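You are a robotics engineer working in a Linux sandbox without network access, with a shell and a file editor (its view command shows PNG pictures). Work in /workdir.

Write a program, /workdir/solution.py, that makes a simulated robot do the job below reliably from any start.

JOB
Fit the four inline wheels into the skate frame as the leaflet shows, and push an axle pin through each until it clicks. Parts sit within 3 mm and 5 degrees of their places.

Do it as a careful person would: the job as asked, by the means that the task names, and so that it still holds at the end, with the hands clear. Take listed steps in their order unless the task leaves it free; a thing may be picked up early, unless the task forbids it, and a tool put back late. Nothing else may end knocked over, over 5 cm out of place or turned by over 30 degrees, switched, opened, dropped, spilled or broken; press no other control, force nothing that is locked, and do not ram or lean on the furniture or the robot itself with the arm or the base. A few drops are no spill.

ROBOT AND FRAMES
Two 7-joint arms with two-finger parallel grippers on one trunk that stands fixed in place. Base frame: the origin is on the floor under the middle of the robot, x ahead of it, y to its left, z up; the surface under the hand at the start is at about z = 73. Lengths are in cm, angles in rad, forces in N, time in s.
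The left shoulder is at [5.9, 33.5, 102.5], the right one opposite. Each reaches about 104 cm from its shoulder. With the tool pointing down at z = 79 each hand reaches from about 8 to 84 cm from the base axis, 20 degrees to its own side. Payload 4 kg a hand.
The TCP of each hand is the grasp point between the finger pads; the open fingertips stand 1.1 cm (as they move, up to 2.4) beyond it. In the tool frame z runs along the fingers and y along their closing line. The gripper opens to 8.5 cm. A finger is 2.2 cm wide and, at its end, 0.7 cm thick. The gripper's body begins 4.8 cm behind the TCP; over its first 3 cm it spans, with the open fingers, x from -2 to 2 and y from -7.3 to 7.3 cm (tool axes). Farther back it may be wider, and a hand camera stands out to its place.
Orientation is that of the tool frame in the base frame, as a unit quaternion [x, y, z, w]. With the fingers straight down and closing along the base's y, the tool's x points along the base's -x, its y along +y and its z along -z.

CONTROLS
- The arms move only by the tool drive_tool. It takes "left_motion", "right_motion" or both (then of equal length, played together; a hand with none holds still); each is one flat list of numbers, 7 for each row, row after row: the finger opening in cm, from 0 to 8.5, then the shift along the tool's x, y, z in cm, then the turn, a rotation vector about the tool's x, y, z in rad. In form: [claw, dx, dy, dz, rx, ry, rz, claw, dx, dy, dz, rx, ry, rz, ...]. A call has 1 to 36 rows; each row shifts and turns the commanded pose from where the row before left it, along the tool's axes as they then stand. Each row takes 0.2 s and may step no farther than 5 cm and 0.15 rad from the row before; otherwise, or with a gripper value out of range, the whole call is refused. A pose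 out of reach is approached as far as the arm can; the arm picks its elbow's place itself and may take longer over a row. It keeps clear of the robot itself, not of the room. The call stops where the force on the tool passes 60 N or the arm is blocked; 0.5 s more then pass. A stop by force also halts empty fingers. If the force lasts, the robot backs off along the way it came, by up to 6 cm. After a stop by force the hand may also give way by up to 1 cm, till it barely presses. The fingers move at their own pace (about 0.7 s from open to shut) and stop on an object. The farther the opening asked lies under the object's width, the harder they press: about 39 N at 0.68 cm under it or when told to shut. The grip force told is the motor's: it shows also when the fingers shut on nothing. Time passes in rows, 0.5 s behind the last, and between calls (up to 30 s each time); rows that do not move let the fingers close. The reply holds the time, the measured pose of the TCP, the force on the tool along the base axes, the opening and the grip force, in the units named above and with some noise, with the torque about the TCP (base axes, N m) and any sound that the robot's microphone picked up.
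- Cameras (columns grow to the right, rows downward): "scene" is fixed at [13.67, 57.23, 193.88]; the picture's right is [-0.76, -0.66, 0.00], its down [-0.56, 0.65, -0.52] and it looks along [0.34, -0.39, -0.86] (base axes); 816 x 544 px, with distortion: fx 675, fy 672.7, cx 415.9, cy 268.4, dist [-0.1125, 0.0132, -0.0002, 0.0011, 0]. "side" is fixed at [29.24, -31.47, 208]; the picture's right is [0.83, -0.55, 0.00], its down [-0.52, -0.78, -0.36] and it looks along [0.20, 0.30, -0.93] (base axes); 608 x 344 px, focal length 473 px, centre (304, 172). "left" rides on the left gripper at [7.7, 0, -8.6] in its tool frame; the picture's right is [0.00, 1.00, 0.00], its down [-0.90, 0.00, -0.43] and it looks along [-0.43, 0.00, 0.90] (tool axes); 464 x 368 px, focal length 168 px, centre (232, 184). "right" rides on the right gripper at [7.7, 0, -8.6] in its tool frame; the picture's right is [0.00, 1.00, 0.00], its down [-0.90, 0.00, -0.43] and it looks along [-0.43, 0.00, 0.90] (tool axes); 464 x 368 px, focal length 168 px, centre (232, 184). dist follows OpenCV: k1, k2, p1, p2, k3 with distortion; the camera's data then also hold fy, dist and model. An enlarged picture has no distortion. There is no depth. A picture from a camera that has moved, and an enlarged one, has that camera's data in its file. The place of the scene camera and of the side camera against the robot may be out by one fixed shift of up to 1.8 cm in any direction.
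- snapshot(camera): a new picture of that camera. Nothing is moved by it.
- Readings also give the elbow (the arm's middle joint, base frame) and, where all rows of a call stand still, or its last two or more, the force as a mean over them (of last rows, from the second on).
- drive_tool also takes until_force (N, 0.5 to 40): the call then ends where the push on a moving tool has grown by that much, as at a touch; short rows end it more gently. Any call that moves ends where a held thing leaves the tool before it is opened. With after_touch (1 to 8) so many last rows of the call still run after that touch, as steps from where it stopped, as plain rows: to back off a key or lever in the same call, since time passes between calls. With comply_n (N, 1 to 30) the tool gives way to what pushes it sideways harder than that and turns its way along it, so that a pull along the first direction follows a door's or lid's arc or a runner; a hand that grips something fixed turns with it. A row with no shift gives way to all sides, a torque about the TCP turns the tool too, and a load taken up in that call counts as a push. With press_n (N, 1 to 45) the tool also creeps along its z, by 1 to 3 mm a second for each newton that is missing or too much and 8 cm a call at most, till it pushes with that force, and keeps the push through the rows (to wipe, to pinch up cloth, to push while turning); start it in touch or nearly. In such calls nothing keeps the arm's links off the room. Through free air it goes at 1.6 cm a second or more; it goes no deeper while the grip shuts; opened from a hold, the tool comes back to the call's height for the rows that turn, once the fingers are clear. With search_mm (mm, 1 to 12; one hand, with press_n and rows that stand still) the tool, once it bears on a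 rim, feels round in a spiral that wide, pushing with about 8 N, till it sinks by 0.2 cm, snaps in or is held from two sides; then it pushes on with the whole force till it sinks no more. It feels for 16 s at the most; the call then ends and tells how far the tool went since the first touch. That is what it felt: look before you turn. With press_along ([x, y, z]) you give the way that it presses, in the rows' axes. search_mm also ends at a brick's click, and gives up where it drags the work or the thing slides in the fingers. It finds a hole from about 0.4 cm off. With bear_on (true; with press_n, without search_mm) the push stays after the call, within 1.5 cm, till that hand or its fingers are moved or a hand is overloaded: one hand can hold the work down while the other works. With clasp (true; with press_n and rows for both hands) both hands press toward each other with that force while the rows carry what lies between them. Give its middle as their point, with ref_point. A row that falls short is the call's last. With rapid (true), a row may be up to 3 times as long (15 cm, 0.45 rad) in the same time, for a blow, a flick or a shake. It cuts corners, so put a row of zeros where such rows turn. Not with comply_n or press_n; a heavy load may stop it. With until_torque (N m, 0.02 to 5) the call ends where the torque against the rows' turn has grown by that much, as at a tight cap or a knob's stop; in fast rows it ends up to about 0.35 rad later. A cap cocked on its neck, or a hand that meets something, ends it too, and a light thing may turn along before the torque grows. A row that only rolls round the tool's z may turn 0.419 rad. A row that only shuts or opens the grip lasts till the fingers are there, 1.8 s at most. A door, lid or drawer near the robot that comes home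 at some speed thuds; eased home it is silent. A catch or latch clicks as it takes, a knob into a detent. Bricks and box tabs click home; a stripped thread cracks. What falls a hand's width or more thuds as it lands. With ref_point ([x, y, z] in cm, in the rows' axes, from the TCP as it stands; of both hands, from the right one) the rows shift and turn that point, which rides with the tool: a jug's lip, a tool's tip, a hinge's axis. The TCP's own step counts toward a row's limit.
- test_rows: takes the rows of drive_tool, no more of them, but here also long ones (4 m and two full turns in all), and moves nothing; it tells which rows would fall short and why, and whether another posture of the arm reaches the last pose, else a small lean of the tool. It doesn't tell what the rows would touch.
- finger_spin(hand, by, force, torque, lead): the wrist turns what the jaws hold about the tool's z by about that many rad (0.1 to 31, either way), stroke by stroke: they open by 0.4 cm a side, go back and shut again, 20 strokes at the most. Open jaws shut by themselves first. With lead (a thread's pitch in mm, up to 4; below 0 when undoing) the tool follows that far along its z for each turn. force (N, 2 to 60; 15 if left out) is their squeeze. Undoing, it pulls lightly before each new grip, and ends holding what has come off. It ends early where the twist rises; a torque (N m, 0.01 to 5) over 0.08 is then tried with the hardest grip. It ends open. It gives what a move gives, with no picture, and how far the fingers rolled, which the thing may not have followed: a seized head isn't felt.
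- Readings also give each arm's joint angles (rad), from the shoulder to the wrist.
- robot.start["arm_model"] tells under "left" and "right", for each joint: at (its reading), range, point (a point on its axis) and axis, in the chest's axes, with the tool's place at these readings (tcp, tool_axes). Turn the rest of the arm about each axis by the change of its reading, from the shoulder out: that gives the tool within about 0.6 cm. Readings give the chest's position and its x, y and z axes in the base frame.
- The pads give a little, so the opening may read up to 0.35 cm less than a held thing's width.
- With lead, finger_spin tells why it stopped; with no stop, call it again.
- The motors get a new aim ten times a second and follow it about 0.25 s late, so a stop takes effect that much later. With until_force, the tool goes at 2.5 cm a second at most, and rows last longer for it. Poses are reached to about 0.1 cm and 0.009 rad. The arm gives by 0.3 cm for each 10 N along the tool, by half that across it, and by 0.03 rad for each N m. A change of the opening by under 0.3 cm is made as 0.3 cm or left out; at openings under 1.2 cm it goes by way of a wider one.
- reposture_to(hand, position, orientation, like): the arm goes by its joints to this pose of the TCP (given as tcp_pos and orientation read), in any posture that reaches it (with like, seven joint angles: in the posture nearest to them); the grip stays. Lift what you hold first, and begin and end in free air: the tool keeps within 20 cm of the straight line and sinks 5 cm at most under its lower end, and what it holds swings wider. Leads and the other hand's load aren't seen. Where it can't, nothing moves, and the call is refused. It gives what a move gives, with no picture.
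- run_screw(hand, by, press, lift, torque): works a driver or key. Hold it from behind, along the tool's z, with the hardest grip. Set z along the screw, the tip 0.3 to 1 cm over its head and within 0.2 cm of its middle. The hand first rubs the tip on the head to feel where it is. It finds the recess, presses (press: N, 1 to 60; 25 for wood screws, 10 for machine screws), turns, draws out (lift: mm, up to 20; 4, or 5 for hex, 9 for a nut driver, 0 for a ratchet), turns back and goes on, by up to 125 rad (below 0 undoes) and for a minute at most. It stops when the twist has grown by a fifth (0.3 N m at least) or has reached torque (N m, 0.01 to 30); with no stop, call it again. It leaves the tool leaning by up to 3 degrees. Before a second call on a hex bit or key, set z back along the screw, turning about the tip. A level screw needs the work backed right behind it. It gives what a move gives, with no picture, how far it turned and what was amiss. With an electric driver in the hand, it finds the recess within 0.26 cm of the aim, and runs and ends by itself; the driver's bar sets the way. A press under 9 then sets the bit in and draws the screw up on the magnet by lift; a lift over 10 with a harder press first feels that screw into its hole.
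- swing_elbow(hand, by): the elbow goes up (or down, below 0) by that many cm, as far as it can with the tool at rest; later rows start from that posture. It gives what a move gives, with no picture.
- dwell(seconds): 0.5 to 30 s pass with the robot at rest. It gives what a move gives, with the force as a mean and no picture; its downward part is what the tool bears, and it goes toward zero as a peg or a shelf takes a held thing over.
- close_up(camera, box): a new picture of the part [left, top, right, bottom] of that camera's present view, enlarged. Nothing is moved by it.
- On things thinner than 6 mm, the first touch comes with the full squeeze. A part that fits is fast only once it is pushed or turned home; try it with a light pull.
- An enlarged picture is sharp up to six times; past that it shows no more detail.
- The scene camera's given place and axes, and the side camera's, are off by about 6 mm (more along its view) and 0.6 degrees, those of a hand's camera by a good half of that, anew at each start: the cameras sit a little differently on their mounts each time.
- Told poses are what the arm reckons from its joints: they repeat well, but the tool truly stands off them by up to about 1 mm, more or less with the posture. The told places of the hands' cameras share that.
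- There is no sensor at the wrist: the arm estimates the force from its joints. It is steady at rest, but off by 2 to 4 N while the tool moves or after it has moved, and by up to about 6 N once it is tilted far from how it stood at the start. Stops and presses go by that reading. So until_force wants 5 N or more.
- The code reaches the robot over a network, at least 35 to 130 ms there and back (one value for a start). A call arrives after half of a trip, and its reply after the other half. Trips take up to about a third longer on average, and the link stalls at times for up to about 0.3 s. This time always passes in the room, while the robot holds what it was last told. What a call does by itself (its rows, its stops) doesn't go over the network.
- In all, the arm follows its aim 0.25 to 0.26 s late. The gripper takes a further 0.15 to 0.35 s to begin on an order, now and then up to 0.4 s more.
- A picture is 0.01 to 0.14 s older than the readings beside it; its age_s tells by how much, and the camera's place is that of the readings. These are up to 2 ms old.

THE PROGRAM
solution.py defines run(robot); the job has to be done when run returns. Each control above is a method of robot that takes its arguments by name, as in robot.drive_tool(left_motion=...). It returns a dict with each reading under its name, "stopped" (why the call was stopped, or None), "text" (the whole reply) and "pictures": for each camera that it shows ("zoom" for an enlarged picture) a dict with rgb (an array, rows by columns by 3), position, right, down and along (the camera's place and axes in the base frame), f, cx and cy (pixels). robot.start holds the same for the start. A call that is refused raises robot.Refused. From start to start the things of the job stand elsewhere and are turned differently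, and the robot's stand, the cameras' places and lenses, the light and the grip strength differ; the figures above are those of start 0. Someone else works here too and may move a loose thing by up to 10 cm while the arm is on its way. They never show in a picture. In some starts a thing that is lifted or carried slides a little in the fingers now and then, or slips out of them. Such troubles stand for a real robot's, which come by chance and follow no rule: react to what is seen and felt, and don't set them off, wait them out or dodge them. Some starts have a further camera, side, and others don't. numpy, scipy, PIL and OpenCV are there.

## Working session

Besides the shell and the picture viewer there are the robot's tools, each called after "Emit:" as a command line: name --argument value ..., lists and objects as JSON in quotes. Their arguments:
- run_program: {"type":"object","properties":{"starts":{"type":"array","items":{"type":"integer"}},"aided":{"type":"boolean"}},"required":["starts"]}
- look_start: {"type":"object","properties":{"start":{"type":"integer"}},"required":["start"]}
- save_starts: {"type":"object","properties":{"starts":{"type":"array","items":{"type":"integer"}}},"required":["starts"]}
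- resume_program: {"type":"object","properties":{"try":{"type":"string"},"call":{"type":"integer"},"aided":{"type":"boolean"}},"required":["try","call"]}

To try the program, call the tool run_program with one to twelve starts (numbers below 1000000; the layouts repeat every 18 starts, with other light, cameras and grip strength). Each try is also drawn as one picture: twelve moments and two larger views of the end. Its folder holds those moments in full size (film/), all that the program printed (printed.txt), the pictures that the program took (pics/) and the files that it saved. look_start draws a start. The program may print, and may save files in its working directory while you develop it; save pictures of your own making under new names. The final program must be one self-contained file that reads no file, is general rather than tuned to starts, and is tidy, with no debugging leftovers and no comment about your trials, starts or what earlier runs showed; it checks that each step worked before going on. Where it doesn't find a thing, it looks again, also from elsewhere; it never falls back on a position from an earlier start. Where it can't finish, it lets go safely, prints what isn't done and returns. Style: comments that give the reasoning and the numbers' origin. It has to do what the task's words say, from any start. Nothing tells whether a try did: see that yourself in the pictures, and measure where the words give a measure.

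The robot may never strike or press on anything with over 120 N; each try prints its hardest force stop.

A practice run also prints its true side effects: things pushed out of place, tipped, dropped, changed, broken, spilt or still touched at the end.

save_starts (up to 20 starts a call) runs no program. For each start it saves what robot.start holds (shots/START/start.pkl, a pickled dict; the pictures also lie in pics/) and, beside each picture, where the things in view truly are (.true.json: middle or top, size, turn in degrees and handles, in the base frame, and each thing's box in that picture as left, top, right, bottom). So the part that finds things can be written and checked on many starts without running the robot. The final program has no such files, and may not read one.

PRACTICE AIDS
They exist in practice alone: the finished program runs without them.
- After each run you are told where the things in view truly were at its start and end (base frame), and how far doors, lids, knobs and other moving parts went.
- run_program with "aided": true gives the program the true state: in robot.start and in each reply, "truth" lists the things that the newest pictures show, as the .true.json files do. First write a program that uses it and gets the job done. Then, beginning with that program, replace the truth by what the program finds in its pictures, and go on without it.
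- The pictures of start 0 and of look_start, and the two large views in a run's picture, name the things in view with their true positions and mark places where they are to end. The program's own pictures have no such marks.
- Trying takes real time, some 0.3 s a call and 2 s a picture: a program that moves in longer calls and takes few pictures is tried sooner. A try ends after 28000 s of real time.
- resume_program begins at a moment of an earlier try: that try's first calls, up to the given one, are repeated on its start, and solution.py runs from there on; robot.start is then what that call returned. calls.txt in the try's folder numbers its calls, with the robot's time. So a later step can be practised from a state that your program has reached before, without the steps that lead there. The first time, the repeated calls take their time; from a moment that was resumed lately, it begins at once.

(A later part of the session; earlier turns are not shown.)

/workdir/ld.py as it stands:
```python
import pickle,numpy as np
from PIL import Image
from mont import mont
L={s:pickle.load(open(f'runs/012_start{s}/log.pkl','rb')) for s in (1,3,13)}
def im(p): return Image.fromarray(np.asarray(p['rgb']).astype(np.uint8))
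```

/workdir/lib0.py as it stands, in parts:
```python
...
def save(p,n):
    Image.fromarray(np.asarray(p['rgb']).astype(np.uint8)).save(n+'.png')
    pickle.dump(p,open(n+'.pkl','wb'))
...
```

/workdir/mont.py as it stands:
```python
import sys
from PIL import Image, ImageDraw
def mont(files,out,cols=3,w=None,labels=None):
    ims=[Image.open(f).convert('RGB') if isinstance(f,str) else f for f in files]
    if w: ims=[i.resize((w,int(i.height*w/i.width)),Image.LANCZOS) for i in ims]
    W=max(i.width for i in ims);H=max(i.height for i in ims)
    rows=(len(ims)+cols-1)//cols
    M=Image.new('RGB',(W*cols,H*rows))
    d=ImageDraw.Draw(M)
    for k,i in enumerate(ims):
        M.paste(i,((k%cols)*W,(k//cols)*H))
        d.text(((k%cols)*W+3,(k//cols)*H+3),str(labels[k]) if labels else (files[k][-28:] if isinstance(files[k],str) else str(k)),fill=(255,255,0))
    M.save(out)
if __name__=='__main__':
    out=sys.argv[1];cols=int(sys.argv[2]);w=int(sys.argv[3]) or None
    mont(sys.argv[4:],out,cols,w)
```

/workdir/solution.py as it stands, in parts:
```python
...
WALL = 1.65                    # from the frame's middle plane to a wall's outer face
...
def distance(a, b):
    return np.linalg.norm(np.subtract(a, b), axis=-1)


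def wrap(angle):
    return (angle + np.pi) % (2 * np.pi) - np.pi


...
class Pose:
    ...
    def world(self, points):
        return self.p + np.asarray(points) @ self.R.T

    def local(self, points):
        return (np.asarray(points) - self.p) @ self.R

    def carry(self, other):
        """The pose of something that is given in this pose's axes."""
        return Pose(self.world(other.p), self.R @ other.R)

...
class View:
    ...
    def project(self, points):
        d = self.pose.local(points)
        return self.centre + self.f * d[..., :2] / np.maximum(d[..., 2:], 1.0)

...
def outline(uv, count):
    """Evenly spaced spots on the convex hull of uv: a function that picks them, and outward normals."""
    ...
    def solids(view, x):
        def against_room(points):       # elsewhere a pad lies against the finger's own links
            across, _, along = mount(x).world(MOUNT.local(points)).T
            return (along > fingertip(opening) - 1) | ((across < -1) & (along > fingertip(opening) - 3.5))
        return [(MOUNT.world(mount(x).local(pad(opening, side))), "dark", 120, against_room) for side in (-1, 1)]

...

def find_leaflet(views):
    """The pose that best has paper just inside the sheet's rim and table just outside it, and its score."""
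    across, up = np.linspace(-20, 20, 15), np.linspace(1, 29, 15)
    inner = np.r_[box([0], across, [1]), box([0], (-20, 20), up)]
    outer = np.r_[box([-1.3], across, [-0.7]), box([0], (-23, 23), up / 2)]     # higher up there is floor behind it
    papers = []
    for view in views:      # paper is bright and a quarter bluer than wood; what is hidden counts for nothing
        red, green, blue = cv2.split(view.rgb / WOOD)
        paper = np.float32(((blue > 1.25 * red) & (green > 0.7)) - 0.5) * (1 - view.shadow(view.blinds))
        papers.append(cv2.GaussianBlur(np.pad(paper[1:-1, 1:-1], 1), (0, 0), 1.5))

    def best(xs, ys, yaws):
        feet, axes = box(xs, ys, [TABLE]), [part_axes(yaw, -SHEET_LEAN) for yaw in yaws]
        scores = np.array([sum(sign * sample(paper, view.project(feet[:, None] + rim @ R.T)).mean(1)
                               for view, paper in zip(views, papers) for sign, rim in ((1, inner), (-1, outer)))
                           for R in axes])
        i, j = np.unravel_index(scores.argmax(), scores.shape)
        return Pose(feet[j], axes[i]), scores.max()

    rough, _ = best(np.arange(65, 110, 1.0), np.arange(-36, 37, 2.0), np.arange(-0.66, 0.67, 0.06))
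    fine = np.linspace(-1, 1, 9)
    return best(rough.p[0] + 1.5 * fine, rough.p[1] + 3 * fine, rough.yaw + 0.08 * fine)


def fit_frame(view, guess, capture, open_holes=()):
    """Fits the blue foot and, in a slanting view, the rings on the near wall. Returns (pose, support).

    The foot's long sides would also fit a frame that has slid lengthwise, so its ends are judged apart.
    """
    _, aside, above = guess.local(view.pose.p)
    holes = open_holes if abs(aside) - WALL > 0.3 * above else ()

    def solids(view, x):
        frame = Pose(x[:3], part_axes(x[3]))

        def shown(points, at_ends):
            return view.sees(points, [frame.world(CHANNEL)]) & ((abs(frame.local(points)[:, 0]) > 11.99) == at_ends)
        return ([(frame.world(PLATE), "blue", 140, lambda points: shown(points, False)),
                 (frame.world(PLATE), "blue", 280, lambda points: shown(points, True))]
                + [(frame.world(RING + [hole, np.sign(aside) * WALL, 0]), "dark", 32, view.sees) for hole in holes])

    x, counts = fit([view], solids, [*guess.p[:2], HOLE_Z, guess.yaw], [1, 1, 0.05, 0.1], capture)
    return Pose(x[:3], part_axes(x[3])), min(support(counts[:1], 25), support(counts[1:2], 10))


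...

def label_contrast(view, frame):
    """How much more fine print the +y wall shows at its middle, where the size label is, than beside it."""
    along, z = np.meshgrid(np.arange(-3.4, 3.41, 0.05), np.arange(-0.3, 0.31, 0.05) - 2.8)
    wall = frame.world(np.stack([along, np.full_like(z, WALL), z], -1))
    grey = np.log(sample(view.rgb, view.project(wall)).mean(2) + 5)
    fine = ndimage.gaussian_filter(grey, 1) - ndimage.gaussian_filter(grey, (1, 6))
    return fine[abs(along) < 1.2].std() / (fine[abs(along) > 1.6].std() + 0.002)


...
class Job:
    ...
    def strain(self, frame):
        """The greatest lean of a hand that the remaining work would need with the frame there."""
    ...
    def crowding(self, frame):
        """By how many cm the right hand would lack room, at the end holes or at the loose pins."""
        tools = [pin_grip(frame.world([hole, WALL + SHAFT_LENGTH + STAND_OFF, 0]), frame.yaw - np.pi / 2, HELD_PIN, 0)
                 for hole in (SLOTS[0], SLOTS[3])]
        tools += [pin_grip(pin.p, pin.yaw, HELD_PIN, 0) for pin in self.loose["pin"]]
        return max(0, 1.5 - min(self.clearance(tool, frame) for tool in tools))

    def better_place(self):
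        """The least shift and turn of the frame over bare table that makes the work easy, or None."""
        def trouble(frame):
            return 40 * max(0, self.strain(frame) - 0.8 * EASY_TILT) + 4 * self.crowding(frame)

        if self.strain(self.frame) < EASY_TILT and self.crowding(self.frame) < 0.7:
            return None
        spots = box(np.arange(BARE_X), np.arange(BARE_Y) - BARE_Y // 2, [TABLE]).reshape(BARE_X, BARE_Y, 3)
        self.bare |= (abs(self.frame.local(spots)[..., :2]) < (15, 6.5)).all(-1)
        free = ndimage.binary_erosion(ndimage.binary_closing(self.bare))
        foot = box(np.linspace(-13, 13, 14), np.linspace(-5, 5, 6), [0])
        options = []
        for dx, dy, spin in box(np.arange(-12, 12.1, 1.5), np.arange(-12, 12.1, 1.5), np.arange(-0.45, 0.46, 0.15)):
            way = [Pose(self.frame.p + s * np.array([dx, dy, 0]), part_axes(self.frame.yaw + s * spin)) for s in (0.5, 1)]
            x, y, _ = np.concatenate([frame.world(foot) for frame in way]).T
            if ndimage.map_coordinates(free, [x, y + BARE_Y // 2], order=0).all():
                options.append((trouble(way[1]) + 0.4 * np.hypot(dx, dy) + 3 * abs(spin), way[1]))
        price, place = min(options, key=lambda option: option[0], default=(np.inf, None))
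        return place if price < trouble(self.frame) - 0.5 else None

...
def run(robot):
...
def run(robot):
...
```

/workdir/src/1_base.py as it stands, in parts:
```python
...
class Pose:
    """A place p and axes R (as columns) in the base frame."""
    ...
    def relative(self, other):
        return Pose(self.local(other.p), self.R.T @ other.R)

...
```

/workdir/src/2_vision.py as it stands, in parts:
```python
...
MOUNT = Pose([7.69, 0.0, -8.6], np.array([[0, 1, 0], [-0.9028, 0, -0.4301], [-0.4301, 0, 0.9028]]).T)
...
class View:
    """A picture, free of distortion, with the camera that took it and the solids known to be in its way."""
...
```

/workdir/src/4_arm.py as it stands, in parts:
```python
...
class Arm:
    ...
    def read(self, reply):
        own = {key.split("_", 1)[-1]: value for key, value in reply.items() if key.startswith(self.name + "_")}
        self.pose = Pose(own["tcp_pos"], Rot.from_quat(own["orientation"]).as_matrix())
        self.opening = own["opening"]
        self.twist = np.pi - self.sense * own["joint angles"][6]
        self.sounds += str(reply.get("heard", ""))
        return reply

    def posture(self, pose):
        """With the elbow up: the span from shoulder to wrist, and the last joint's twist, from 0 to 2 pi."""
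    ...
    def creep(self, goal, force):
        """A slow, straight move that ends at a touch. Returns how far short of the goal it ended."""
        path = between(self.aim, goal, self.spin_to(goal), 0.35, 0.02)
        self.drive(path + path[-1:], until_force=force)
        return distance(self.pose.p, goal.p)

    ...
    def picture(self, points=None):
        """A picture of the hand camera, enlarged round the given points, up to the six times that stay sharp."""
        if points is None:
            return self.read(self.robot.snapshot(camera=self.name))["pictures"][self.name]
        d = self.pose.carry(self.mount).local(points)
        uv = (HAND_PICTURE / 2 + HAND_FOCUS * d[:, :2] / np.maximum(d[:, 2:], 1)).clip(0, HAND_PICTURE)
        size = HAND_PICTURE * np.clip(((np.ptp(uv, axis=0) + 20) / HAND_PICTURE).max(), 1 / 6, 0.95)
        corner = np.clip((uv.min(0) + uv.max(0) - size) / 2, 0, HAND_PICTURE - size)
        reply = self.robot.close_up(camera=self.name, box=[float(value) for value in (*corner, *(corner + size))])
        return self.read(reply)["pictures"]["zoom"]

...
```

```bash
        if arm.creep(seat.shifted(0.05 * UP), 8) > 0.7:
            raise Trouble(f"the {colour} wheel stuck above its seat")
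        arm.grip(5.0)
        arm.load = None
        arm.move(seat.at_height(CLEAR_Z + 1))

    def is_seated(self, arm, hole, colour):
        self.see_frame(arm)
        view = arm.look(self.slot(hole).world(1.2 * WHEEL))
        wheel, share = fit_wheel(view, colour, self.slot(hole), BASE, [0.1, 0.5, 0.5, 0.03, 0.03], 0.5, view.sees)
        return share > 0.4 and np.linalg.norm(wheel.p) < 0.4

    def mount_wheel(self, hole, colour):
        arm = self.left
        if arm.load is None:
            self.take_wheel(arm, colour)
        self.seat_wheel(arm, hole, colour)
        if not self.is_seated(arm, hole, colour):
            print(f"the {colour} wheel is not seen in its slot")
        self.wheels_in.append(hole)

    # ---- pins

    def take_pin(self, arm):
        pin = self.next_part(arm, "pin")
        arm.claw = 3.6          # passes between the neighbours' heads, 8 cm apart
        self.approach(arm, lambda: [pin_grip(pin.p, pin.yaw, HELD_PIN, 0)], [()])
        for capture in (0.6, 0.3):      # from the hover, and again with the fingertips just over the head
            pin, share = fit_pin(arm.look(pin.world(np.r_[HEAD, SHAFT])), BASE, pin, [0.5, 0.5, 0.05, 0.08, 0.01], capture)
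            if share < 0.55:
                self.loose["pin"] = []
                raise Trouble("the pin is not where it was seen")
            arm.settle(pin_grip(pin.p, pin.yaw, HELD_PIN, 0).shifted(3 * UP))
        if arm.creep(pin_grip(pin.p, pin.yaw, HELD_PIN, 0), 8) > 0.4:
            raise Trouble("the fingers met something beside the pin")
        self.grasp(arm, HEAD_WIDTH, HELD_PIN.world(HEAD))

    def start_pin(self, arm, hole):
        """Slides the held pin through the near wall and into the wheel, as far as it goes freely."""
        def grip(mouth, out, roll):
            return pin_grip(mouth + (SHAFT_LENGTH + out) * self.frame.R[:, 1], self.frame.yaw - np.pi / 2, held, roll)

        def grips(roll):
            return [grip(self.frame.world([hole, WALL, 0]), out, roll) for out in (STAND_OFF, -FREE_DEPTH)]

        held = HELD_PIN
        roll, = self.over_frame(arm, grips, [(tilt,) for tilt in TILTS])
        for _ in range(3):      # looks again whenever the look has called for a large correction
            before = grips(roll)[0]
            arm.move(before.at_height(arm.aim.p[2]))
            arm.move(before)
            view = arm.look(np.r_[arm.pose.world(held.world(HEAD)), self.frame.world(RING + [hole, WALL, 0])])
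            held, share = fit_pin(view, arm.pose, held, [0.3, 0.03, 0.3, 0.02, 0.1], 0.5)
            mouth, ring_share = fit_ring(view, self.frame, hole, arm.pose.carry(held))
            if share < 0.5 or ring_share < 0.5:
                raise Trouble("the pin or its hole cannot be made out")
            if distance(grip(mouth, STAND_OFF, roll).p, before.p) < 0.6:
                break
        arm.settle(grip(mouth, 0.4, roll))
        if arm.creep(grip(mouth, -FREE_DEPTH, roll), 8) > 0.7:
            arm.move(grip(mouth, STAND_OFF, roll), 0.5)
            raise Trouble("the pin stuck at the mouth of its hole")
        arm.grip(3.6)
        arm.load = None
        self.pins_in.append(hole)
        arm.rise()

    def pin_gap(self, arm, hole):
        """How far the pin's head stands off the wall, or None if no pin is seen in that hole."""
        way = self.frame.world(box((hole - 1, hole + 1), (WALL, WALL + 4.5), (-1, 1)))
        view = arm.look(way)
        axis = self.frame.carry(Pose([hole, WALL, 0], part_axes(-np.pi / 2)))
        fits = [fit_part(view, axis, BASE.shifted([-gap, 0, 0]),
                         lambda pin: [(pin.world(HEAD), "red", 90, view.sees)], [0.5, 0.1, 0.03, 0.02, 0.02], 0.4)
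                for gap in np.arange(0, 2.5, 0.6)]
        pin, counts = max(fits, key=lambda found: support(found[1]))
        return -pin.p[0] if support(counts) > 0.4 else None

    def click_pin(self, arm, hole):
        """Squeezes the pin home between its head and the far wall.

        Its lock takes some 20 N, and the loose frame would slide away from half that push.
        """
        span = 2 * WALL + SHAFT_LENGTH - FREE_DEPTH + HEAD_LENGTH
        arm.claw = OPEN
        style = self.over_frame(arm, lambda *style: [pinch_grip(self.frame, hole, span, *style)], EITHER_WAY)
        gap = self.pin_gap(arm, hole)
        if gap is None:
            self.pins_in.remove(hole)
            raise Trouble("the pin is not in its hole")
        home = 2 * WALL + HEAD_LENGTH
        start = pinch_grip(self.frame, hole, home + gap, *style)
        arm.claw = min(OPEN, home + gap + 1.5)
        arm.settle(start.shifted(4 * UP))
        if arm.creep(start, 8) > 0.5:
            raise Trouble("the fingers met something beside the pin's head")
        arm.grip(home + gap + 0.3)
        arm.sounds = ""
        openings = list(np.repeat(np.linspace(home + gap, home, 6), 2))
        # The fingers press only as hard as they are asked to shut beyond what they hold.
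        arm.drive([pinch_grip(self.frame, hole, opening, *style) for opening in openings],
                  [opening - 0.5 for opening in openings])
        arm.grip(0)
        arm.grip(home + 2.5)
        arm.move(arm.aim.at_height(CLEAR_Z))
        self.see_frame(arm)
        gap = self.pin_gap(arm, hole)
        if gap is None or gap > (0.25 if "snap" in arm.sounds else 0.08):
            raise Trouble("the pin has not clicked home")
        self.pins_home.append(hole)

    def mount_pin(self, hole):
        arm = self.right
        if hole not in self.pins_in:
            if arm.load is None:
                self.take_pin(arm)
            self.start_pin(arm, hole)
        self.click_pin(arm, hole)

    # ---- the whole

    def attempt(self, step, *args):
        """Runs a step; after trouble it clears the parts and begins the step again from what is seen."""
        for tries_left in range(TRIES, 0, -1):
            try:
                for arm in self.arms:
                    if arm.load is not None and arm.opening < 1:
                        arm.load = None
                    arm.rise()
                if self.frame and step != self.find_label:
                    self.make_room()
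                return step(*args)
            except Trouble as trouble:
                print(f"Trouble: {trouble}.")
                if tries_left == 1:
                    raise

    def work(self):
        self.attempt(self.survey)
        self.attempt(self.find_label)
        for hole, colour in WHEEL_ORDER:
            self.attempt(self.mount_wheel, hole, colour)
        for hole in SLOTS:
            self.attempt(self.mount_pin, hole)


def run(robot):
    job = Job(robot)
    try:
        job.work()
        print("All four wheels are in the frame and all four pins have clicked home.")
    except Trouble:
        print(f"Not done: {4 - len(job.wheels_in)} wheels are not in the frame "
              f"and {4 - len(job.pins_home)} pins have not clicked home.")
    for arm in job.arms:
        arm.park()
E
python3 - <<'E'
s=open('/workdir/src/1_base.py').read()
s=s.replace('''OPEN = 8.5
''','''FULL_SPAN = UPPER_ARM + FOREARM
OPEN = 8.5
CLEAR_Z = 88.0                 # with the TCP this high, the fingertips pass 1.5 cm over the fitted wheels
BARE_X, BARE_Y = 110, 141      # the size of a 1 cm map of the table, from x = 0 and about y = 0
''')
s=s.replace('''# ---------------------------------------------------------------- geometry''','''class OutOfReach(Trouble):
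    """No way of holding the hand gets it there."""


# ---------------------------------------------------------------- geometry''')
open('/workdir/src/1_base.py','w').write(s)
E
cat > dev.py <<'E'


# DEV: record all calls
import pickle, traceback
class _Rec:
    def __init__(self, robot):
        self._r, self.log = robot, []
        self.start, self.Refused = robot.start, robot.Refused
    def __getattr__(self, name):
        def call(**kw):
            try:
                r = getattr(self._r, name)(**kw)
            except self.Refused as e:
                self.log.append((name, kw, 'REFUSED ' + str(e))); raise
            self.log.append((name, kw, dict(r)))
            return r
        return call
_run = run
def run(robot):
    rec = _Rec(robot)
    try:
        _run(rec)
    except Exception:
        print(traceback.format_exc()[-1500:])
    finally:
        pickle.dump((dict(robot.start), rec.log), open('log.pkl', 'wb'))
        print('calls', len(rec.log), 'pictures', sum(n in ('snapshot', 'close_up') for n, _, _ in rec.log))
E
cat > build.sh <<'E'
#!/bin/bash
cd /workdir
cat src/1_base.py src/2_vision.py src/3_finders.py src/4_arm.py src/5_job.py > solution.py
[ "$1" = dev ] && cat dev.py >> solution.py
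python3 -c "import ast;ast.parse(open('solution.py').read())" && wc -l solution.py
E
chmod +x build.sh; ./build.sh dev
sed -i 's/p,sup=find_pin(v,h)/p=min(find_pins(v,leaf) or [BASE],key=lambda p:distance(p.p,h))/' tv.py; python3 tv.py | cut -c1-200
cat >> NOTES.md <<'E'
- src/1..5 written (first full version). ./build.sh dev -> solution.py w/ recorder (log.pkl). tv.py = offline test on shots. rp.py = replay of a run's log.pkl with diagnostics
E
```

```text
1185 solution.py
0 cal 0.92 1.00 leaf [-0.1  0.7 -0.9] 1.36 0.6s fr [-0.   0.2 -0.1] fr [-0.2 -0.1 -0.2] o0.1/1 o0.9/-37 t0.3/2 t0.1/-4 | p0.5/-8 p0.5/-9 p0.4/-9 | p0.2/4 p0.2/3 p0.2/1 p0.2/2
1 cal 1.00 1.00 leaf [-0.2  1.2 -1.2] 1.19 0.6s fr [-0.  -0.1 -0. ] fr [-0.2  0.  -0. ] o0.4/-3 o0.1/1 t0.1/1 t0.2/-2 | | p0.2/-1 p0.2/-2 p0.2/3 p0.2/-2
2 cal 0.94 1.00 leaf [-0.2  0.4 -0.4] 1.50 0.5s fr [ 0.2 -0.1  0.2] fr [-0.  -0.   0.3] o0.1/-0 o1.7/-54 t0.3/-1 t0.1/-1 | p0.3/-5 p0.2/-4 p0.3/-5 p0.2/-3 | p0.2/-5 p0.3/-3 p0.2/-3 p0.0/-2
3 cal 1.00 0.96 leaf [-0.  -0.4  0.2] 1.43 0.6s fr [ 4.3  4.2 -0.6] fr [ 0.  -0.2 -0.3] o0.2/-4 o0.3/0 t0.3/-4 t0.1/-1 | p0.2/-5 p0.2/-3 p0.3/-4 p0.2/-6 | p0.3/-4 p0.2/-2 p0.2/-2 p1.3/-155
4 cal 0.93 0.93 leaf [-0.3 -0.6  1.5] 1.75 0.6s fr [ 0.1  0.1 -0.6] fr [ 0.1  0.2 -0.3] o0.2/-2 o0.9/-29 t0.2/0 t0.2/-3 | p0.5/1 p0.4/-1 p0.3/-3 p0.4/-1 | p0.1/-0 p0.2/-1 p0.2/3 p0.1/1
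5 cal 0.97 1.00 leaf [0.5 0.2 1.2] 1.36 0.5s fr [0.  0.  0.4] fr [ 0.1 -0.1  0.1] o0.2/-5 o0.1/0 t0.1/-0 t0.1/-3 | p0.4/3 p0.2/-9 | p0.1/1 p0.2/3 p0.1/3 p0.2/2
6 cal 1.00 0.95 leaf [ 0.3  1.  -0. ] 1.19 0.5s fr [-0.1  0.1  0.4] fr [-0.1 -0.1  0.3] o0.3/-5 o0.1/0 t0.3/2 t0.1/-0 | p0.1/-1 p0.2/-2 p0.2/-3 p0.3/-5 | p0.1/-2 p0.2/-3 p0.2/1 p0.3/-3
7 cal 0.93 0.91 leaf [-0.3  0.2 -0.6] 1.42 0.6s fr [ 0.  -0.   0.4] fr [-0.   0.1 -0.3] o0.5/-6 o0.1/1 t0.1/-0 t0.2/1 | p0.3/-4 p0.3/-4 p0.3/-4 p0.3/-5 | p0.0/0 p0.4/6 p0.1/-2 p0.1/1
8 cal 0.80 0.96 leaf [-0.3 -0.9  1.6] 1.21 0.6s fr [ 0.  -0.2 -0.3] fr [-0.   0.   0.1] o0.3/1 o1.2/-18 t0.1/-2 t0.4/-4 | p0.3/-1 p0.3/-1 p0.3/-2 p0.5/-5 | p0.1/-3 p0.0/-0 p0.1/-0 p0.2/-4
9 cal 0.94 1.00 leaf [-0.5  0.1  1.8] 1.31 0.5s fr [ 0.1  0.1 -0.3] fr [-0.1  0.1 -0.3] o0.1/-2 o0.2/1 t0.2/2 t0.2/-1 | p0.2/-5 p5.0/-5 | p0.1/1 p0.1/-0 p0.0/-1 p0.1/-0
10 cal 0.92 0.91 leaf [-1.7  1.7 -0.1] 1.10 0.5s fr [-0.2  0.1  0.1] fr [ 0.2 -0.1 -0.1] o0.9/-25 o0.2/-0 t0.3/-1 t0.2/-3 | p0.4/-1 p0.3/-1 | p0.4/-1 p0.3/-1 p0.4/-4 p0.1/-1
11 cal 0.98 1.00 leaf [-0.3 -0.6  0.4] 1.21 0.5s fr None fr [-0.   0.3 -0. ] t0.1/-5 t0.2/-1 | p61.5/13 p0.2/-3 p0.1/-3 p0.0/-3 p0.2/-3 | p0.2/1 p0.2/1 p0.2/-0 p0.2/1
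12 cal 0.90 0.95 leaf [ 0.5 -0.8 -0.5] 1.16 0.5s fr [0.2 0.2 0.8] fr [ 0.  -0.1  0.7] o0.1/-1 t0.3/-4 t0.3/-9 | p58.6/-21 p0.3/-4 p0.3/-3 p0.4/-2 p0.4/-3 | p0.0/1 p0.1/0 p0.2/2 p0.1/1
13 cal 1.00 0.88 leaf [ 0.2 -0.8 -0.5] 1.64 0.5s fr [-0.1  0.  -0.4] fr [-0.2  0.  -0.7] o0.3/0 o0.1/2 t0.1/2 t0.1/0 | p0.1/-2 p0.1/-3 | p0.5/-5 p0.5/-2 p0.3/-2 p0.6/-7
14 cal 1.00 1.00 leaf [-2.3  1.   2.3] 1.12 0.5s fr [ 0.  -0.1  0.1] fr [-0.  -0.1  0.3] o0.2/2 o0.2/1 t0.1/2 t0.2/1 | | p0.0/-0 p0.0/0 p0.1/1 p0.0/2
15 cal 0.99 0.92 leaf [-0.7  0.5 -0.1] 1.20 0.6s fr [ 0.2  0.1 -0.4] fr [ 0.  -0.  -0.6] o0.2/2 o1.0/-37 t0.1/-1 t0.3/-1 | p0.5/-4 p0.5/8 p0.5/-5 p0.6/-5 | p0.3/-7 p0.2/-4 p0.2/-5
16 cal 0.89 0.91 leaf [-1.1 -0.3 -2.8] 1.55 0.6s fr [-0.1  0.   0.2] fr [-0.3  0.1  0.5] o0.1/-1 o0.1/-0 t0.1/-1 t0.1/-0 | | p0.5/-1 p0.3/1 p0.4/3 p0.4/1
17 cal 0.93 0.87 leaf [ 0.1 -0.  -0. ] 1.51 0.5s fr [-0.1  0.1 -0.2] fr [-0.1 -0.1 -0.2] o0.4/-4 o0.1/0 t0.3/-1 t0.1/-1 | p0.5/1 p0.9/-9 p0.9/-10 | p1.1/121 p0.3/4 p0.3/5 p0.3/7
```

Emit:
run_program --starts '[1,9]' --aided true

```text
start 1: the program ran to its end; ended at 2 s after 3 calls; force stops 0; side effects: none; picture: runs/015_start1/film.png
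truly, at the start (base frame, cm): skate frame middle [53.9, 4.2, 77.4], turned -41.0 degrees; orange inline wheel middle [56.2, 39.7, 77.4], turned -74.0 degrees; teal inline wheel middle [47.0, 37.0, 77.4], turned -74.0 degrees; teal inline wheel middle [59.1, 29.7, 77.4], turned -74.0 degrees; orange inline wheel middle [49.9, 27.0, 77.4], turned -74.0 degrees; axle pin middle [48.5, -22.1, 75.3], turned -57.0 degrees; axle pin middle [51.1, -26.1, 75.3], turned -57.0 degrees; axle pin middle [53.7, -30.2, 75.3], turned -57.0 degrees; axle pin middle [56.3, -34.2, 75.3], turned -57.0 degrees; skate wheel board middle [53.0, 33.3, 74.1], turned -74.0 degrees; axle pin board middle [51.4, -28.8, 74.2], turned -57.0 degrees
truly, at the end (base frame, cm): skate frame middle [53.9, 4.2, 77.4], turned -41.0 degrees; orange inline wheel middle [56.2, 39.7, 77.4], turned -74.0 degrees; teal inline wheel middle [47.0, 37.0, 77.4], turned -74.0 degrees; teal inline wheel middle [59.1, 29.7, 77.4], turned -74.0 degrees; orange inline wheel middle [49.9, 27.0, 77.4], turned -74.0 degrees; axle pin middle [48.5, -22.1, 75.3], turned -57.0 degrees; axle pin middle [51.1, -26.1, 75.3], turned -57.0 degrees; axle pin middle [53.7, -30.2, 75.3], turned -57.0 degrees; axle pin middle [56.3, -34.2, 75.3], turned -57.0 degrees; skate wheel board middle [53.0, 33.3, 74.1], turned -74.0 degrees; axle pin board middle [51.4, -28.8, 74.2], turned -57.0 degrees
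Traceback (most recent call last):
  File "solution.py", line 1180, in run
    _run(rec)
    ~~~~^^^^^
  File "solution.py", line 1152, in run
    job.work()
    ~~~~~~~~^^
  File "solution.py", line 1141, in work
    self.attempt(self.survey)
    ~~~~~~~~~~~~^^^^^^^^^^^^^
  File "solution.py", line 1134, in attempt
    return step(*args)
  File "solution.py", line 803, in survey
    if arm.calibrate():
       ~~~~~~~~~~~~~^^
  File "solution.py", line 688, in calibrate
    pictures = [self.picture(self.pose.world(pad(self.opening, side))) for side in (-1, 1)]
                ~~~~~~~~~~~~^^^^^^^^^^^^^^^^^^^^^^^^^^^^^^^^^^^^^^^^^^
  File "solution.py", line 679, in picture
    return self.read(reply)["pictures"]["zoom"]
           ~~~~~~~~~^^^^^^^
  File "solution.py", line 557, in read
    self.pose = Pose(own["tcp_pos"], Rot.from_quat(own["orientation"]).as_matrix())
                     ~~~^^^^^^^^^^^
KeyError: 'tcp_pos'

calls 3 pictures 1

start 9: the program ran to its end; ended at 2 s after 3 calls; force stops 0; side effects: none; picture: runs/015_start9/film.png
truly, at the start (base frame, cm): skate frame middle [61.5, 9.7, 77.4], turned 87.0 degrees; orange inline wheel middle [60.5, 42.3, 77.4], turned -97.0 degrees; teal inline wheel middle [51.0, 43.4, 77.4], turned -97.0 degrees; teal inline wheel middle [59.3, 32.0, 77.4], turned -97.0 degrees; orange inline wheel middle [49.8, 33.1, 77.4], turned -97.0 degrees; axle pin middle [59.4, -10.7, 75.3], turned -94.0 degrees; axle pin middle [59.1, -15.5, 75.3], turned -94.0 degrees; axle pin middle [58.7, -20.3, 75.3], turned -94.0 degrees; axle pin middle [58.4, -25.0, 75.3], turned -94.0 degrees; axle pin board middle [57.7, -17.8, 74.2], turned -94.0 degrees; skate wheel board middle [55.2, 37.7, 74.1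], turned -97.0 degrees
truly, at the end (base frame, cm): skate frame middle [61.5, 9.7, 77.4], turned 87.0 degrees; orange inline wheel middle [60.5, 42.3, 77.4], turned -97.0 degrees; teal inline wheel middle [51.0, 43.4, 77.4], turned -97.0 degrees; teal inline wheel middle [59.3, 32.0, 77.4], turned -97.0 degrees; orange inline wheel middle [49.8, 33.1, 77.4], turned -97.0 degrees; axle pin middle [59.4, -10.7, 75.3], turned -94.0 degrees; axle pin middle [59.1, -15.5, 75.3], turned -94.0 degrees; axle pin middle [58.7, -20.3, 75.3], turned -94.0 degrees; axle pin middle [58.4, -25.0, 75.3], turned -94.0 degrees; axle pin board middle [57.7, -17.8, 74.2], turned -94.0 degrees; skate wheel board middle [55.2, 37.7, 74.1], turned -97.0 degrees
Traceback (most recent call last):
  File "solution.py", line 1180, in run
    _run(rec)
    ~~~~^^^^^
  File "solution.py", line 1152, in run
    job.work()
    ~~~~~~~~^^
  File "solution.py", line 1141, in work
    self.attempt(self.survey)
    ~~~~~~~~~~~~^^^^^^^^^^^^^
  File "solution.py", line 1134, in attempt
    return step(*args)
  File "solution.py", line 803, in survey
    if arm.calibrate():
       ~~~~~~~~~~~~~^^
  File "solution.py", line 688, in calibrate
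    pictures = [self.picture(self.pose.world(pad(self.opening, side))) for side in (-1, 1)]
                ~~~~~~~~~~~~^^^^^^^^^^^^^^^^^^^^^^^^^^^^^^^^^^^^^^^^^^
  File "solution.py", line 679, in picture
    return self.read(reply)["pictures"]["zoom"]
           ~~~~~~~~~^^^^^^^
  File "solution.py", line 557, in read
    self.pose = Pose(own["tcp_pos"], Rot.from_quat(own["orientation"]).as_matrix())
                     ~~~^^^^^^^^^^^
KeyError: 'tcp_pos'

calls 3 pictures 1
```

```bash
cd /workdir && wc -l src/*; python3 - <<'E'
import pickle
st,log=pickle.load(open('runs/015_start1/log.pkl','rb'))
for n,kw,r in log: print(n,[k for k in r],r['text'][-300:] if n!='drive_tool' else r['text'])
print({k:v for k,v in log[-1][2]['pictures']['zoom'].items() if k!='rgb'})
from ld import L
print([k for k in L[1]['left_v0']])
E
grep -n "def snap\|def shot\|def look\|snapshot" -A4 runs/012_start1/solution.py | head -50
```

```text
  192 src/1_base.py
  166 src/2_vision.py
  180 src/3_finders.py
  154 src/4_arm.py
  466 src/5_job.py
 1158 total
test_rows ['stopped', 'text', 'every row is in reach', 'truth', 'pictures'] every row is in reach
drive_tool ['stopped', 'text', 't', 'left_tcp_pos', 'left_orientation', 'left_contact_force', 'left_mean force', 'left_wrist_torque', 'left_opening', 'left_grasp_force', 'left_joint angles', 'left_elbow', 'right_tcp_pos', 'right_orientation', 'right_contact_force', 'right_mean force', 'right_wrist_torque', 'right_opening', 'right_grasp_force', 'right_joint angles', 'right_elbow', "left joints allow a turn about the tool's z of", 'chest position', 'chest axes', 'truth', 'pictures'] t: 1.6
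left_tcp_pos: [54.95, 24.0, 104.01]
left_orientation: [0.001, 0.992, 0.0, 0.13]
left_contact_force: [1.2, -0.6, -1.4]
left_mean force: [1.49, -0.56, -1.12]
left_wrist_torque: [0.16, 0.17, 0.18]
left_opening: 8.5
left_grasp_force: 0.0
left_joint angles: [-0.386, 0.41, -0.873, 1.552, 0.466, 1.107, 2.569]
left_elbow: [20.9, 39.89, 141.3]
right_tcp_pos: [43.98, -13.46, 107.76]
right_orientation: [0.001, 1.0, 0.0, 0.0]
right_contact_force: [-0.6, 0.1, 0.3]
right_mean force: [-0.57, 0.31, 0.3]
right_wrist_torque: [0.02, -0.13, 0.0]
right_opening: 8.5
right_grasp_force: 0.1
right_joint angles: [-0.007, 0.354, -0.698, 1.41, 0.225, 1.459, 2.456]
right_elbow: [20.21, -33.78, 142.11]
left joints allow a turn about the tool's z of: [1.047, -6.109]
chest position: [0.01, -0.0, 102.48]
chest axes: [[1.0, 0.0, 0.0], [0.0, 1.0, 0.0], [0.0, 0.0, 1.0]]
close_up ['stopped', 'text', '4.09 times; it has an f, cx and cy of its own', 'truth', 'pictures'] 4.09 times; it has an f, cx and cy of its own
{'position': array([ 45.28,  24.02, 110.39]), 'right': array([5.e-04, 1.e+00, 6.e-04]), 'down': array([ 0.7619, -0.0008,  0.6477]), 'along': array([ 6.477e-01,  1.000e-04, -7.619e-01]), 'f': 688.0, 'cx': 554.8, 'cy': -75.7, 'age_s': 0.016}
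['position', 'right', 'down', 'along', 'f', 'cx', 'cy', 'age_s', 'rgb', 'tcp', 'quat']
42:    def look(s,h,pt,half,name):
43-        p,R=s.pose(h)
44-        c=p+R@np.array([7.7,0,-8.6]); 
45-        d=R.T@(np.array(pt)-c)
46-        x=d@[0,1,0];y=d@[-.903,0,-.43];z=d@[-.43,0,.903]
--
53:    def snap(s,cam,name):
54:        r=s.r.snapshot(camera=cam); save(r['pictures'][cam],name); return r['pictures'][cam]
55-def extra(r):
56-    x=[l for l in r['text'].split('\n') if not l.startswith(('t:','chest','left_','right_','left joints','right joints'))]
57-    if x: print('   EXTRA',x,[k for k in r if not k.startswith(('left_','right_')) and k not in ('stopped', 'text', 't', 'chest position', 'chest axes', 'truth', 'pictures')])
58-def tr(robot):
59:    rr=robot.snapshot(camera='scene');print('   ',[(t['name'][:8],t['centre'],t['yaw'],t['tilt']) for t in rr['truth'] if 'frame' in t['name'] or (t['centre'][2]>79 and 'pin' in t['name'])])
60-def run(robot):
61-    b=Bot(robot)
62-    T=robot.start['truth']
63-    fr=[t for t in T if t['name']=='skate frame'][0]
--
66:    def shot(h,box,name):
67:        r=robot.close_up(camera=h,box=box) if box else robot.snapshot(camera=h)
68-        p=r['pictures']['zoom' if box else h]
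69-        p['tcp']=b.last[h+'_tcp_pos'];p['quat']=b.last[h+'_orientation'];p['open']=b.last[h+'_opening']
70-        log[name]=p
71-    for h,s in (('left',1),('right',-1)):
```

```bash
cd /workdir && python3 - <<'E'
exec(open('src/1_base.py').read());exec(open('src/2_vision.py').read())
from ld import L
for h in('left','right'):
  for k in ('f','v0','v3','v5','v8'):
    p=L[1][h+'_'+k];T=Pose(p['tcp'],Rot.from_quat(p['quat']).as_matrix());m=T.relative(View(p).pose)
    print(h,k,m.p.round(3),Rot.from_matrix(MOUNT.R.T@m.R).as_rotvec().round(4))
import pickle
st,log=pickle.load(open('runs/015_start1/log.pkl','rb'))
for h in('left','right'):
    T=Pose(st[h+'_tcp_pos'],Rot.from_quat(st[h+'_orientation']).as_matrix());m=T.relative(View(st['pictures'][h]).pose);print(m.p.round(3))
E
```

```text
left f [ 7.676  0.043 -8.653] [ 0.0005  0.0007 -0.0004]
left v0 [ 7.754  0.06  -8.615] [ 0.0003 -0.0002 -0.002 ]
left v3 [ 7.625e+00  7.000e-03 -8.649e+00] [ 0.0001  0.0007 -0.0004]
left v5 [ 7.708 -0.056 -8.654] [ 0.0002 -0.     -0.0015]
left v8 [ 7.672 -0.055 -8.656] [ 0.0005 -0.0015  0.0003]
right f [ 7.722  0.047 -8.551] [-0.0004  0.0016 -0.0014]
right v0 [ 7.675  0.092 -8.567] [-0.0009  0.0011 -0.0004]
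right v3 [ 7.749 -0.034 -8.563] [ 0.      0.0017 -0.0018]
right v5 [ 7.637 -0.057 -8.546] [-0.0011 -0.0001  0.0003]
right v8 [ 7.595 -0.07  -8.555] [-0.0008  0.0026 -0.0008]
[ 7.75  0.02 -8.66]
[ 7.64   0.055 -8.56 ]
```

```bash
cd /workdir && python3 - <<'E'
s=open('src/4_arm.py').read()
s=s.replace('''return self.read(self.robot.snapshot(camera=self.name))["pictures"][self.name]''','''return self.robot.snapshot(camera=self.name)["pictures"][self.name]''')
s=s.replace('''return self.read(reply)["pictures"]["zoom"]''','''return reply["pictures"]["zoom"]''')
open('src/4_arm.py','w').write(s)
E
./build.sh dev
cat > rp.py <<'E'
"""replay a run's log offline with diagnostics: python3 rp.py runs/NNN_startS [-q] [-old]"""
import sys,pickle,glob,io,os
from PIL import Image,ImageDraw
from mont import mont
d=sys.argv[1] if '/' in sys.argv[1] else sorted(glob.glob(f'runs/*_start{sys.argv[1]}'))[-1]
src=open(d+'/solution.py').read().split('# DEV')[0] if '-new' not in sys.argv else ''.join(open(f).read() for f in sorted(glob.glob('src/*.py')))
exec(src)
np.set_printoptions(suppress=True,linewidth=200)
start,log=pickle.load(open(d+'/log.pkl','rb'))
Q='-q' in sys.argv
class End(BaseException): pass
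class Player:
    class Refused(Exception): pass
    def __init__(s): s.start=start;s.k=0;s.truth=[];s.t=0
    def __getattr__(s,name):
        def call(**kw):
            if s.k>=len(log): raise End('log ended')
            n,k,r=log[s.k];s.k+=1
            if n!=name: raise End(f'diverged at {s.k}: {name} vs {n}')
            if isinstance(r,str): raise s.Refused(r)
            if n in('snapshot','close_up'): s.truth=r.get('truth') or []
            if n=='test_rows' and 'every row' not in r['text']: print(f'  #{s.k} test',r['text'][:200].replace('\n',' '))
            if n=='drive_tool':
                s.t=r['t'];h=[x for x in k if 'motion' in x][0].split('_')[0]
                if '-m' in sys.argv or r['stopped'] or 'heard' in r or ('until_force' in k and not Q):
                    print(f"  #{s.k} t{r['t']} {h} {r[h+'_tcp_pos']} F{r[h+'_contact_force']} o{r[h+'_opening']} g{r[h+'_grasp_force']} rows{len(k[h+'_motion'])//7}",k.get('until_force',''),r['stopped'] or '',r.get('heard',''))
            return r
        return call
P=Player();shots=[]
def near(name,p):
    c=[t for t in P.truth if name in t['name'] and 'board' not in t['name']]
    return min(c,key=lambda t:distance(t['centre'],p)) if c else None
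_fit=fit
def fit(views,solids,start,spread,capture):
    x,c=_fit(views,solids,start,spread,capture)
    if '-p' in sys.argv:
        v=views[-1]
        if not shots or shots[-1][0] is not v: shots.append((v,P.k,[]))
        for pts,col,n,shown in solids(v,x):
            pick,_=outline(v.project(pts),n);X=pick(pts);shots[-1][2].append((v.project(X),shown(X) if shown else np.ones(n,bool)))
    return x,c
def patch(name,show):
    if name not in globals(): return
    f=globals()[name]
    def g(*a,**k):
        r=f(*a,**k)
        if not Q or name in('label_contrast',): print(f'  #{P.k} {name}',show(r,*a))
        return r
    globals()[name]=g
def s_frame(r,v,g,*a):
    f,s=r;t=near('frame',f.p);o=f'{f.p.round(2)} {np.degrees(f.yaw):.1f} sup {s:.2f} moved {g.local(f.p).round(2)}'
    return o+(f" | err {f.R[:2,:2].T@(f.p[:2]-t['centre'][:2]).round(2)} {(np.degrees(f.yaw)-t['yaw']+90)%180-90:.1f} label {'ok' if abs(wrap(f.yaw-np.radians(t['yaw'])))>2 else 'no'}".replace('\n','') if t else '')
def s_wheel(r,v,col,base,*a):
    w,s=r;W=base.carry(w);t=near(col,W.p);o=f'{col} {w.p.round(2)} {np.degrees([w.yaw,w.rise]).round(1)} sup {s:.2f}'
    return o+(f" | err {(W.p-t['centre']).round(2)} {(np.degrees(W.yaw)-t['yaw'])%180-90:.1f} tilt {t['tilt']}" if t else '')
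def s_pin(r,v,base,*a):
    w,s=r;W=base.carry(w);c=W.world([1.05,0,0]);t=near('pin',c);o=f'{w.p.round(2)} {np.degrees([w.yaw,w.rise]).round(1)} sup {s:.2f}'
    return o+(f" | err {((c-t['centre'])@W.R).round(2)} {(np.degrees(W.yaw)-t['yaw'])%180-90:.1f} rise {np.degrees(W.rise):.1f} tilt {t['tilt']}" if t else '')
np.set_printoptions(precision=2)
patch('fit_frame',s_frame);patch('fit_wheel',s_wheel);patch('fit_pin',s_pin)
patch('fit_ring',lambda r,v,f,h,p:f'{(f.local(r[0])-[h,WALL,0]).round(2)} sup {r[1]:.2f}')
patch('calibrate',lambda r,*a:f'{(r[0].p-MOUNT.p).round(2)} sup {r[1]:.2f}')
patch('label_contrast',lambda r,v,f:f"{r:.2f} truth {[abs(wrap(f.yaw-np.radians(t['yaw'])))>2 for t in P.truth if 'frame' in t['name']]}")
patch('find_leaflet',lambda r,*a:f'{r[0].p.round(1)} {np.degrees(r[0].yaw):.0f} {r[1]:.2f}')
def mpatch(name,before=None,after=None):
    if not hasattr(Job,name): return
    f=getattr(Job,name)
    def g(self,*a,**k):
        if before: print(before(self,*a))
        r=f(self,*a,**k)
        if after and after(self,r,*a): print(after(self,r,*a))
        return r
    setattr(Job,name,g)
for n in('survey','find_label','mount_wheel','mount_pin'): mpatch(n,lambda s,*a,n=n:f'== {n} {a} #{P.k} t{P.t}')
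mpatch('approach',None,lambda s,r,arm,*a:'' if Q else f'  #{P.k} style {np.degrees(r).round()} span {arm.posture(arm.aim)[0]:.1f} twist {arm.twist:.2f}')
mpatch('better_place',None,lambda s,r,*a:r and f'  relocate {(r.p-s.frame.p).round(1)} {np.degrees(wrap(r.yaw-s.frame.yaw)):.0f} strain {np.degrees(s.strain(s.frame)):.0f}->{np.degrees(s.strain(r)):.0f} crowd {s.crowding(s.frame):.1f}->{s.crowding(r):.1f}')
mpatch('pin_gap',None,lambda s,r,*a:f'  #{P.k} gap {r if r is None else round(r,2)}')
try: run(P)
except End as e: print(e)
if shots:
    os.makedirs('v/rp',exist_ok=True)
    for f in glob.glob('v/rp/*'): os.remove(f)
    for v,k,L in shots:
        I=Image.fromarray(np.uint8(v.rgb.clip(0,255)));I=I.resize((I.width*2,I.height*2),Image.BICUBIC);D=ImageDraw.Draw(I)
        for uv,sh in L:
            for (u,w),s in zip(uv*2,sh): D.ellipse([u-1,w-1,u+1,w+1],fill=(0,255,0) if s else(255,0,255))
        I.save(f'v/rp/{k}.png')
E
```

```text
1185 solution.py
```

Emit:
run_program --starts '[1,9]' --aided true

```text
start 1: the program ran to its end; ended at 127 s after 123 calls; force stops 0; side effects: none; picture: runs/016_start1/film.png
truly, at the start (base frame, cm): skate frame middle [53.9, 4.2, 77.4], turned -41.0 degrees; orange inline wheel middle [56.2, 39.7, 77.4], turned -74.0 degrees; teal inline wheel middle [47.0, 37.0, 77.4], turned -74.0 degrees; teal inline wheel middle [59.1, 29.7, 77.4], turned -74.0 degrees; orange inline wheel middle [49.9, 27.0, 77.4], turned -74.0 degrees; axle pin middle [48.5, -22.1, 75.3], turned -57.0 degrees; axle pin middle [51.1, -26.1, 75.3], turned -57.0 degrees; axle pin middle [53.7, -30.2, 75.3], turned -57.0 degrees; axle pin middle [56.3, -34.2, 75.3], turned -57.0 degrees; skate wheel board middle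 [53.0, 33.3, 74.1], turned -74.0 degrees; axle pin board middle [51.4, -28.8, 74.2], turned -57.0 degrees
truly, at the end (base frame, cm): skate frame middle [53.9, 4.2, 77.4], turned -41.0 degrees; orange inline wheel middle [56.2, 39.7, 77.4], turned -74.0 degrees; teal inline wheel middle [47.0, 37.0, 77.4], turned -74.0 degrees; teal inline wheel middle [59.1, 29.7, 77.4], turned -74.0 degrees; orange inline wheel middle [49.9, 27.0, 77.4], turned -74.0 degrees; axle pin middle [48.5, -22.1, 75.3], turned -57.0 degrees; axle pin middle [51.1, -26.1, 75.3], turned -57.0 degrees; axle pin middle [53.7, -30.2, 75.3], turned -57.0 degrees; axle pin middle [56.3, -34.2, 75.3], turned -57.0 degrees; skate wheel board middle [53.0, 33.3, 74.1], turned -74.0 degrees; axle pin board middle [51.4, -28.8, 74.2], turned -57.0 degrees
Trouble: the frame is not where it was seen.
Trouble: the frame is not where it was seen.
Trouble: the frame is not where it was seen.
Trouble: the frame is not where it was seen.
Trouble: the frame is not where it was seen.
Not done: 4 wheels are not in the frame and 4 pins have not clicked home.
calls 123 pictures 55

start 9: the program ran to its end; ended at 100 s after 123 calls; force stops 0; side effects: none; picture: runs/016_start9/film.png
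truly, at the start (base frame, cm): skate frame middle [61.5, 9.7, 77.4], turned 87.0 degrees; orange inline wheel middle [60.5, 42.3, 77.4], turned -97.0 degrees; teal inline wheel middle [51.0, 43.4, 77.4], turned -97.0 degrees; teal inline wheel middle [59.3, 32.0, 77.4], turned -97.0 degrees; orange inline wheel middle [49.8, 33.1, 77.4], turned -97.0 degrees; axle pin middle [59.4, -10.7, 75.3], turned -94.0 degrees; axle pin middle [59.1, -15.5, 75.3], turned -94.0 degrees; axle pin middle [58.7, -20.3, 75.3], turned -94.0 degrees; axle pin middle [58.4, -25.0, 75.3], turned -94.0 degrees; axle pin board middle [57.7, -17.8, 74.2], turned -94.0 degrees; skate wheel board middle [55.2, 37.7, 74.1], turned -97.0 degrees
truly, at the end (base frame, cm): skate frame middle [61.5, 9.7, 77.4], turned 87.0 degrees; orange inline wheel middle [60.5, 42.3, 77.4], turned -97.0 degrees; teal inline wheel middle [51.0, 43.4, 77.4], turned -97.0 degrees; teal inline wheel middle [59.3, 32.0, 77.4], turned -97.0 degrees; orange inline wheel middle [49.8, 33.1, 77.4], turned -97.0 degrees; axle pin middle [59.4, -10.7, 75.3], turned -94.0 degrees; axle pin middle [59.1, -15.5, 75.3], turned -94.0 degrees; axle pin middle [58.7, -20.3, 75.3], turned -94.0 degrees; axle pin middle [58.4, -25.0, 75.3], turned -94.0 degrees; skate wheel board middle [55.2, 37.7, 74.1], turned -97.0 degrees
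Trouble: the frame is not where it was seen.
Trouble: the frame is not where it was seen.
Trouble: the frame is not where it was seen.
Trouble: the frame is not where it was seen.
Trouble: the frame is not where it was seen.
Not done: 4 wheels are not in the frame and 4 pins have not clicked home.
calls 123 pictures 55
```

```bash
cd /workdir && python3 rp.py 9 -p | head -32; ls v/rp | head -30 | tr '\n' ' '
```

```text
== survey () #0 t0
  #4 calibrate [0.13 0.33 0.09] sup 0.92
  #10 calibrate [-0.35  0.17  0.13] sup 0.93
  #13 find_leaflet [82.6 10.8 73. ] -14 1.94
  #13 fit_wheel orange [60.63 42.21 77.41] [171.9   0.9] sup 0.66 | err [ 0.13 -0.09  0.01] -1.1 tilt 90
  #13 fit_wheel orange [49.9  33.09 77.42] [173.5  -0.4] sup 0.87 | err [ 0.1  -0.01  0.02] 0.5 tilt 90
  #13 fit_wheel orange [151.44 128.62  77.4 ] [132.5  -0. ] sup 0.13 | err [90.94 86.32 -0.  ] -40.5 tilt 90
  #13 fit_wheel orange [105.73 -45.22  77.4 ] [52.2  0. ] sup 0.03 | err [ 55.93 -78.32   0.  ] 59.2 tilt 90
  #13 fit_wheel teal [59.51 32.03 77.39] [174.7   0.6] sup 0.66 | err [ 0.21  0.03 -0.01] 1.7 tilt 90
  #13 fit_wheel teal [51.1  43.32 77.39] [172.8  -0.2] sup 0.93 | err [ 0.1  -0.08 -0.01] -0.2 tilt 90
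  #13 fit_wheel teal [144.72  40.18  77.41] [94.4  0.7] sup 0.59 | err [85.42  8.18  0.01] -78.6 tilt 90
  #13 fit_wheel teal [ 93.32 -50.5   77.4 ] [41.7 -0. ] sup 0.12 | err [ 34.02 -82.5    0.  ] 48.7 tilt 90
  #13 fit_wheel teal [150.85  41.    77.39] [93.7  0.3] sup 0.39 | err [91.55  9.   -0.01] -79.3 tilt 90
  #14 fit_pin [ 58.3  -10.65  75.25] [-4.   0.3] sup 0.88 | err [-0.05 -0.03 -0.04] -0.0 rise 0.3 tilt 90
  #14 fit_pin [ 57.95 -15.45  75.26] [-4.4  0.3] sup 0.71 | err [-0.11 -0.03 -0.04] -0.4 rise 0.3 tilt 90
  #14 fit_pin [ 57.26 -25.03  75.24] [-5.4  0.3] sup 0.88 | err [-0.08 -0.14 -0.06] -1.4 rise 0.3 tilt 90
  #14 fit_pin [ 57.61 -20.23  75.23] [-4.9  0.3] sup 0.82 | err [-0.04 -0.02 -0.06] -0.9 rise 0.3 tilt 90
  #14 fit_frame [61.63  9.72 80.59] 86.6 sup 0.84 moved [-0.06 -0.08 -0.01] | err [ 0.03 -0.13] -0.4 label no
  #14 fit_frame [56.99 10.06 80.6 ] 86.6 sup 0.00 moved [0. 0. 0.] | err [0.1  4.52] -0.4 label no
  #14 fit_frame [132.81  34.97  80.59] 11.7 sup 0.38 moved [-1.61  0.15 -0.01] | err [74.95 10.31] -75.3 label no
  #14 fit_frame [131.4   41.55  80.59] 9.3 sup 0.35 moved [-1.79  0.14 -0.01] | err [74.14 20.1 ] -77.7 label no
== find_label () #14 t4.2
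  #18 style [  0. 974.] span 48.1 twist 1.07
  #19 fit_frame [61.54  9.72 80.67] 86.5 sup 0.00 moved [-0.01  0.1   0.08] | err [ 0.02 -0.04] -0.5 label no
  #20 fit_frame [61.47  8.25 80.6 ] 86.6 sup 0.00 moved [-0.   -0.16  0.  ] | err [-1.45 -0.06] -0.4 label no
  #20 fit_frame [58.38  8.43 80.6 ] 86.7 sup 0.00 moved [0. 0. 0.] | err [-1.45  3.04] -0.3 label no
  #20 fit_frame [61.68 11.68 80.6 ] 86.6 sup 0.25 moved [ 0.46 -0.17 -0.  ] | err [ 1.99 -0.06] -0.4 label no
  #20 fit_frame [58.56 11.4  80.6 ] 86.7 sup 0.00 moved [0. 0. 0.] | err [1.53 3.03] -0.3 label no
  #23 fit_frame [61.65  9.68 80.6 ] 86.6 sup 0.85 moved [-0.05 -0.06  0.  ] | err [-0.01 -0.15] -0.4 label no
  #23 fit_frame [57.03 10.01 80.6 ] 86.6 sup 0.00 moved [0. 0. 0.] | err [0.04 4.48] -0.4 label no
  #23 fit_frame [132.77  34.9   80.59] 11.7 sup 0.45 moved [-1.74  0.24 -0.01] | err [74.9  10.19] -75.3 label no
  #23 fit_frame [131.53  41.46  80.59] 8.9 sup 0.24 moved [-1.8   0.12 -0.01] | err [74.09 20.57] -78.1 label noTraceback (most recent call last):
  File "/workdir/rp.py", line 78, in <module>
    try: run(P)
         ~~~^^^
  File "<string>", line 1152, in run
  File "<string>", line 1142, in work
  File "<string>", line 1134, in attempt
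  File "/workdir/rp.py", line 70, in g
    r=f(self,*a,**k)
  File "<string>", line 878, in find_label
  File "<string>", line 779, in over_frame
  File "/workdir/rp.py", line 71, in g
    if after and after(self,r,*a): print(after(self,r,*a))
                                   ~~~~~^^^^^^^^^^^^^^^^^^
BrokenPipeError: [Errno 32] Broken pipe
ls: cannot access 'v/rp': No such file or directory
```

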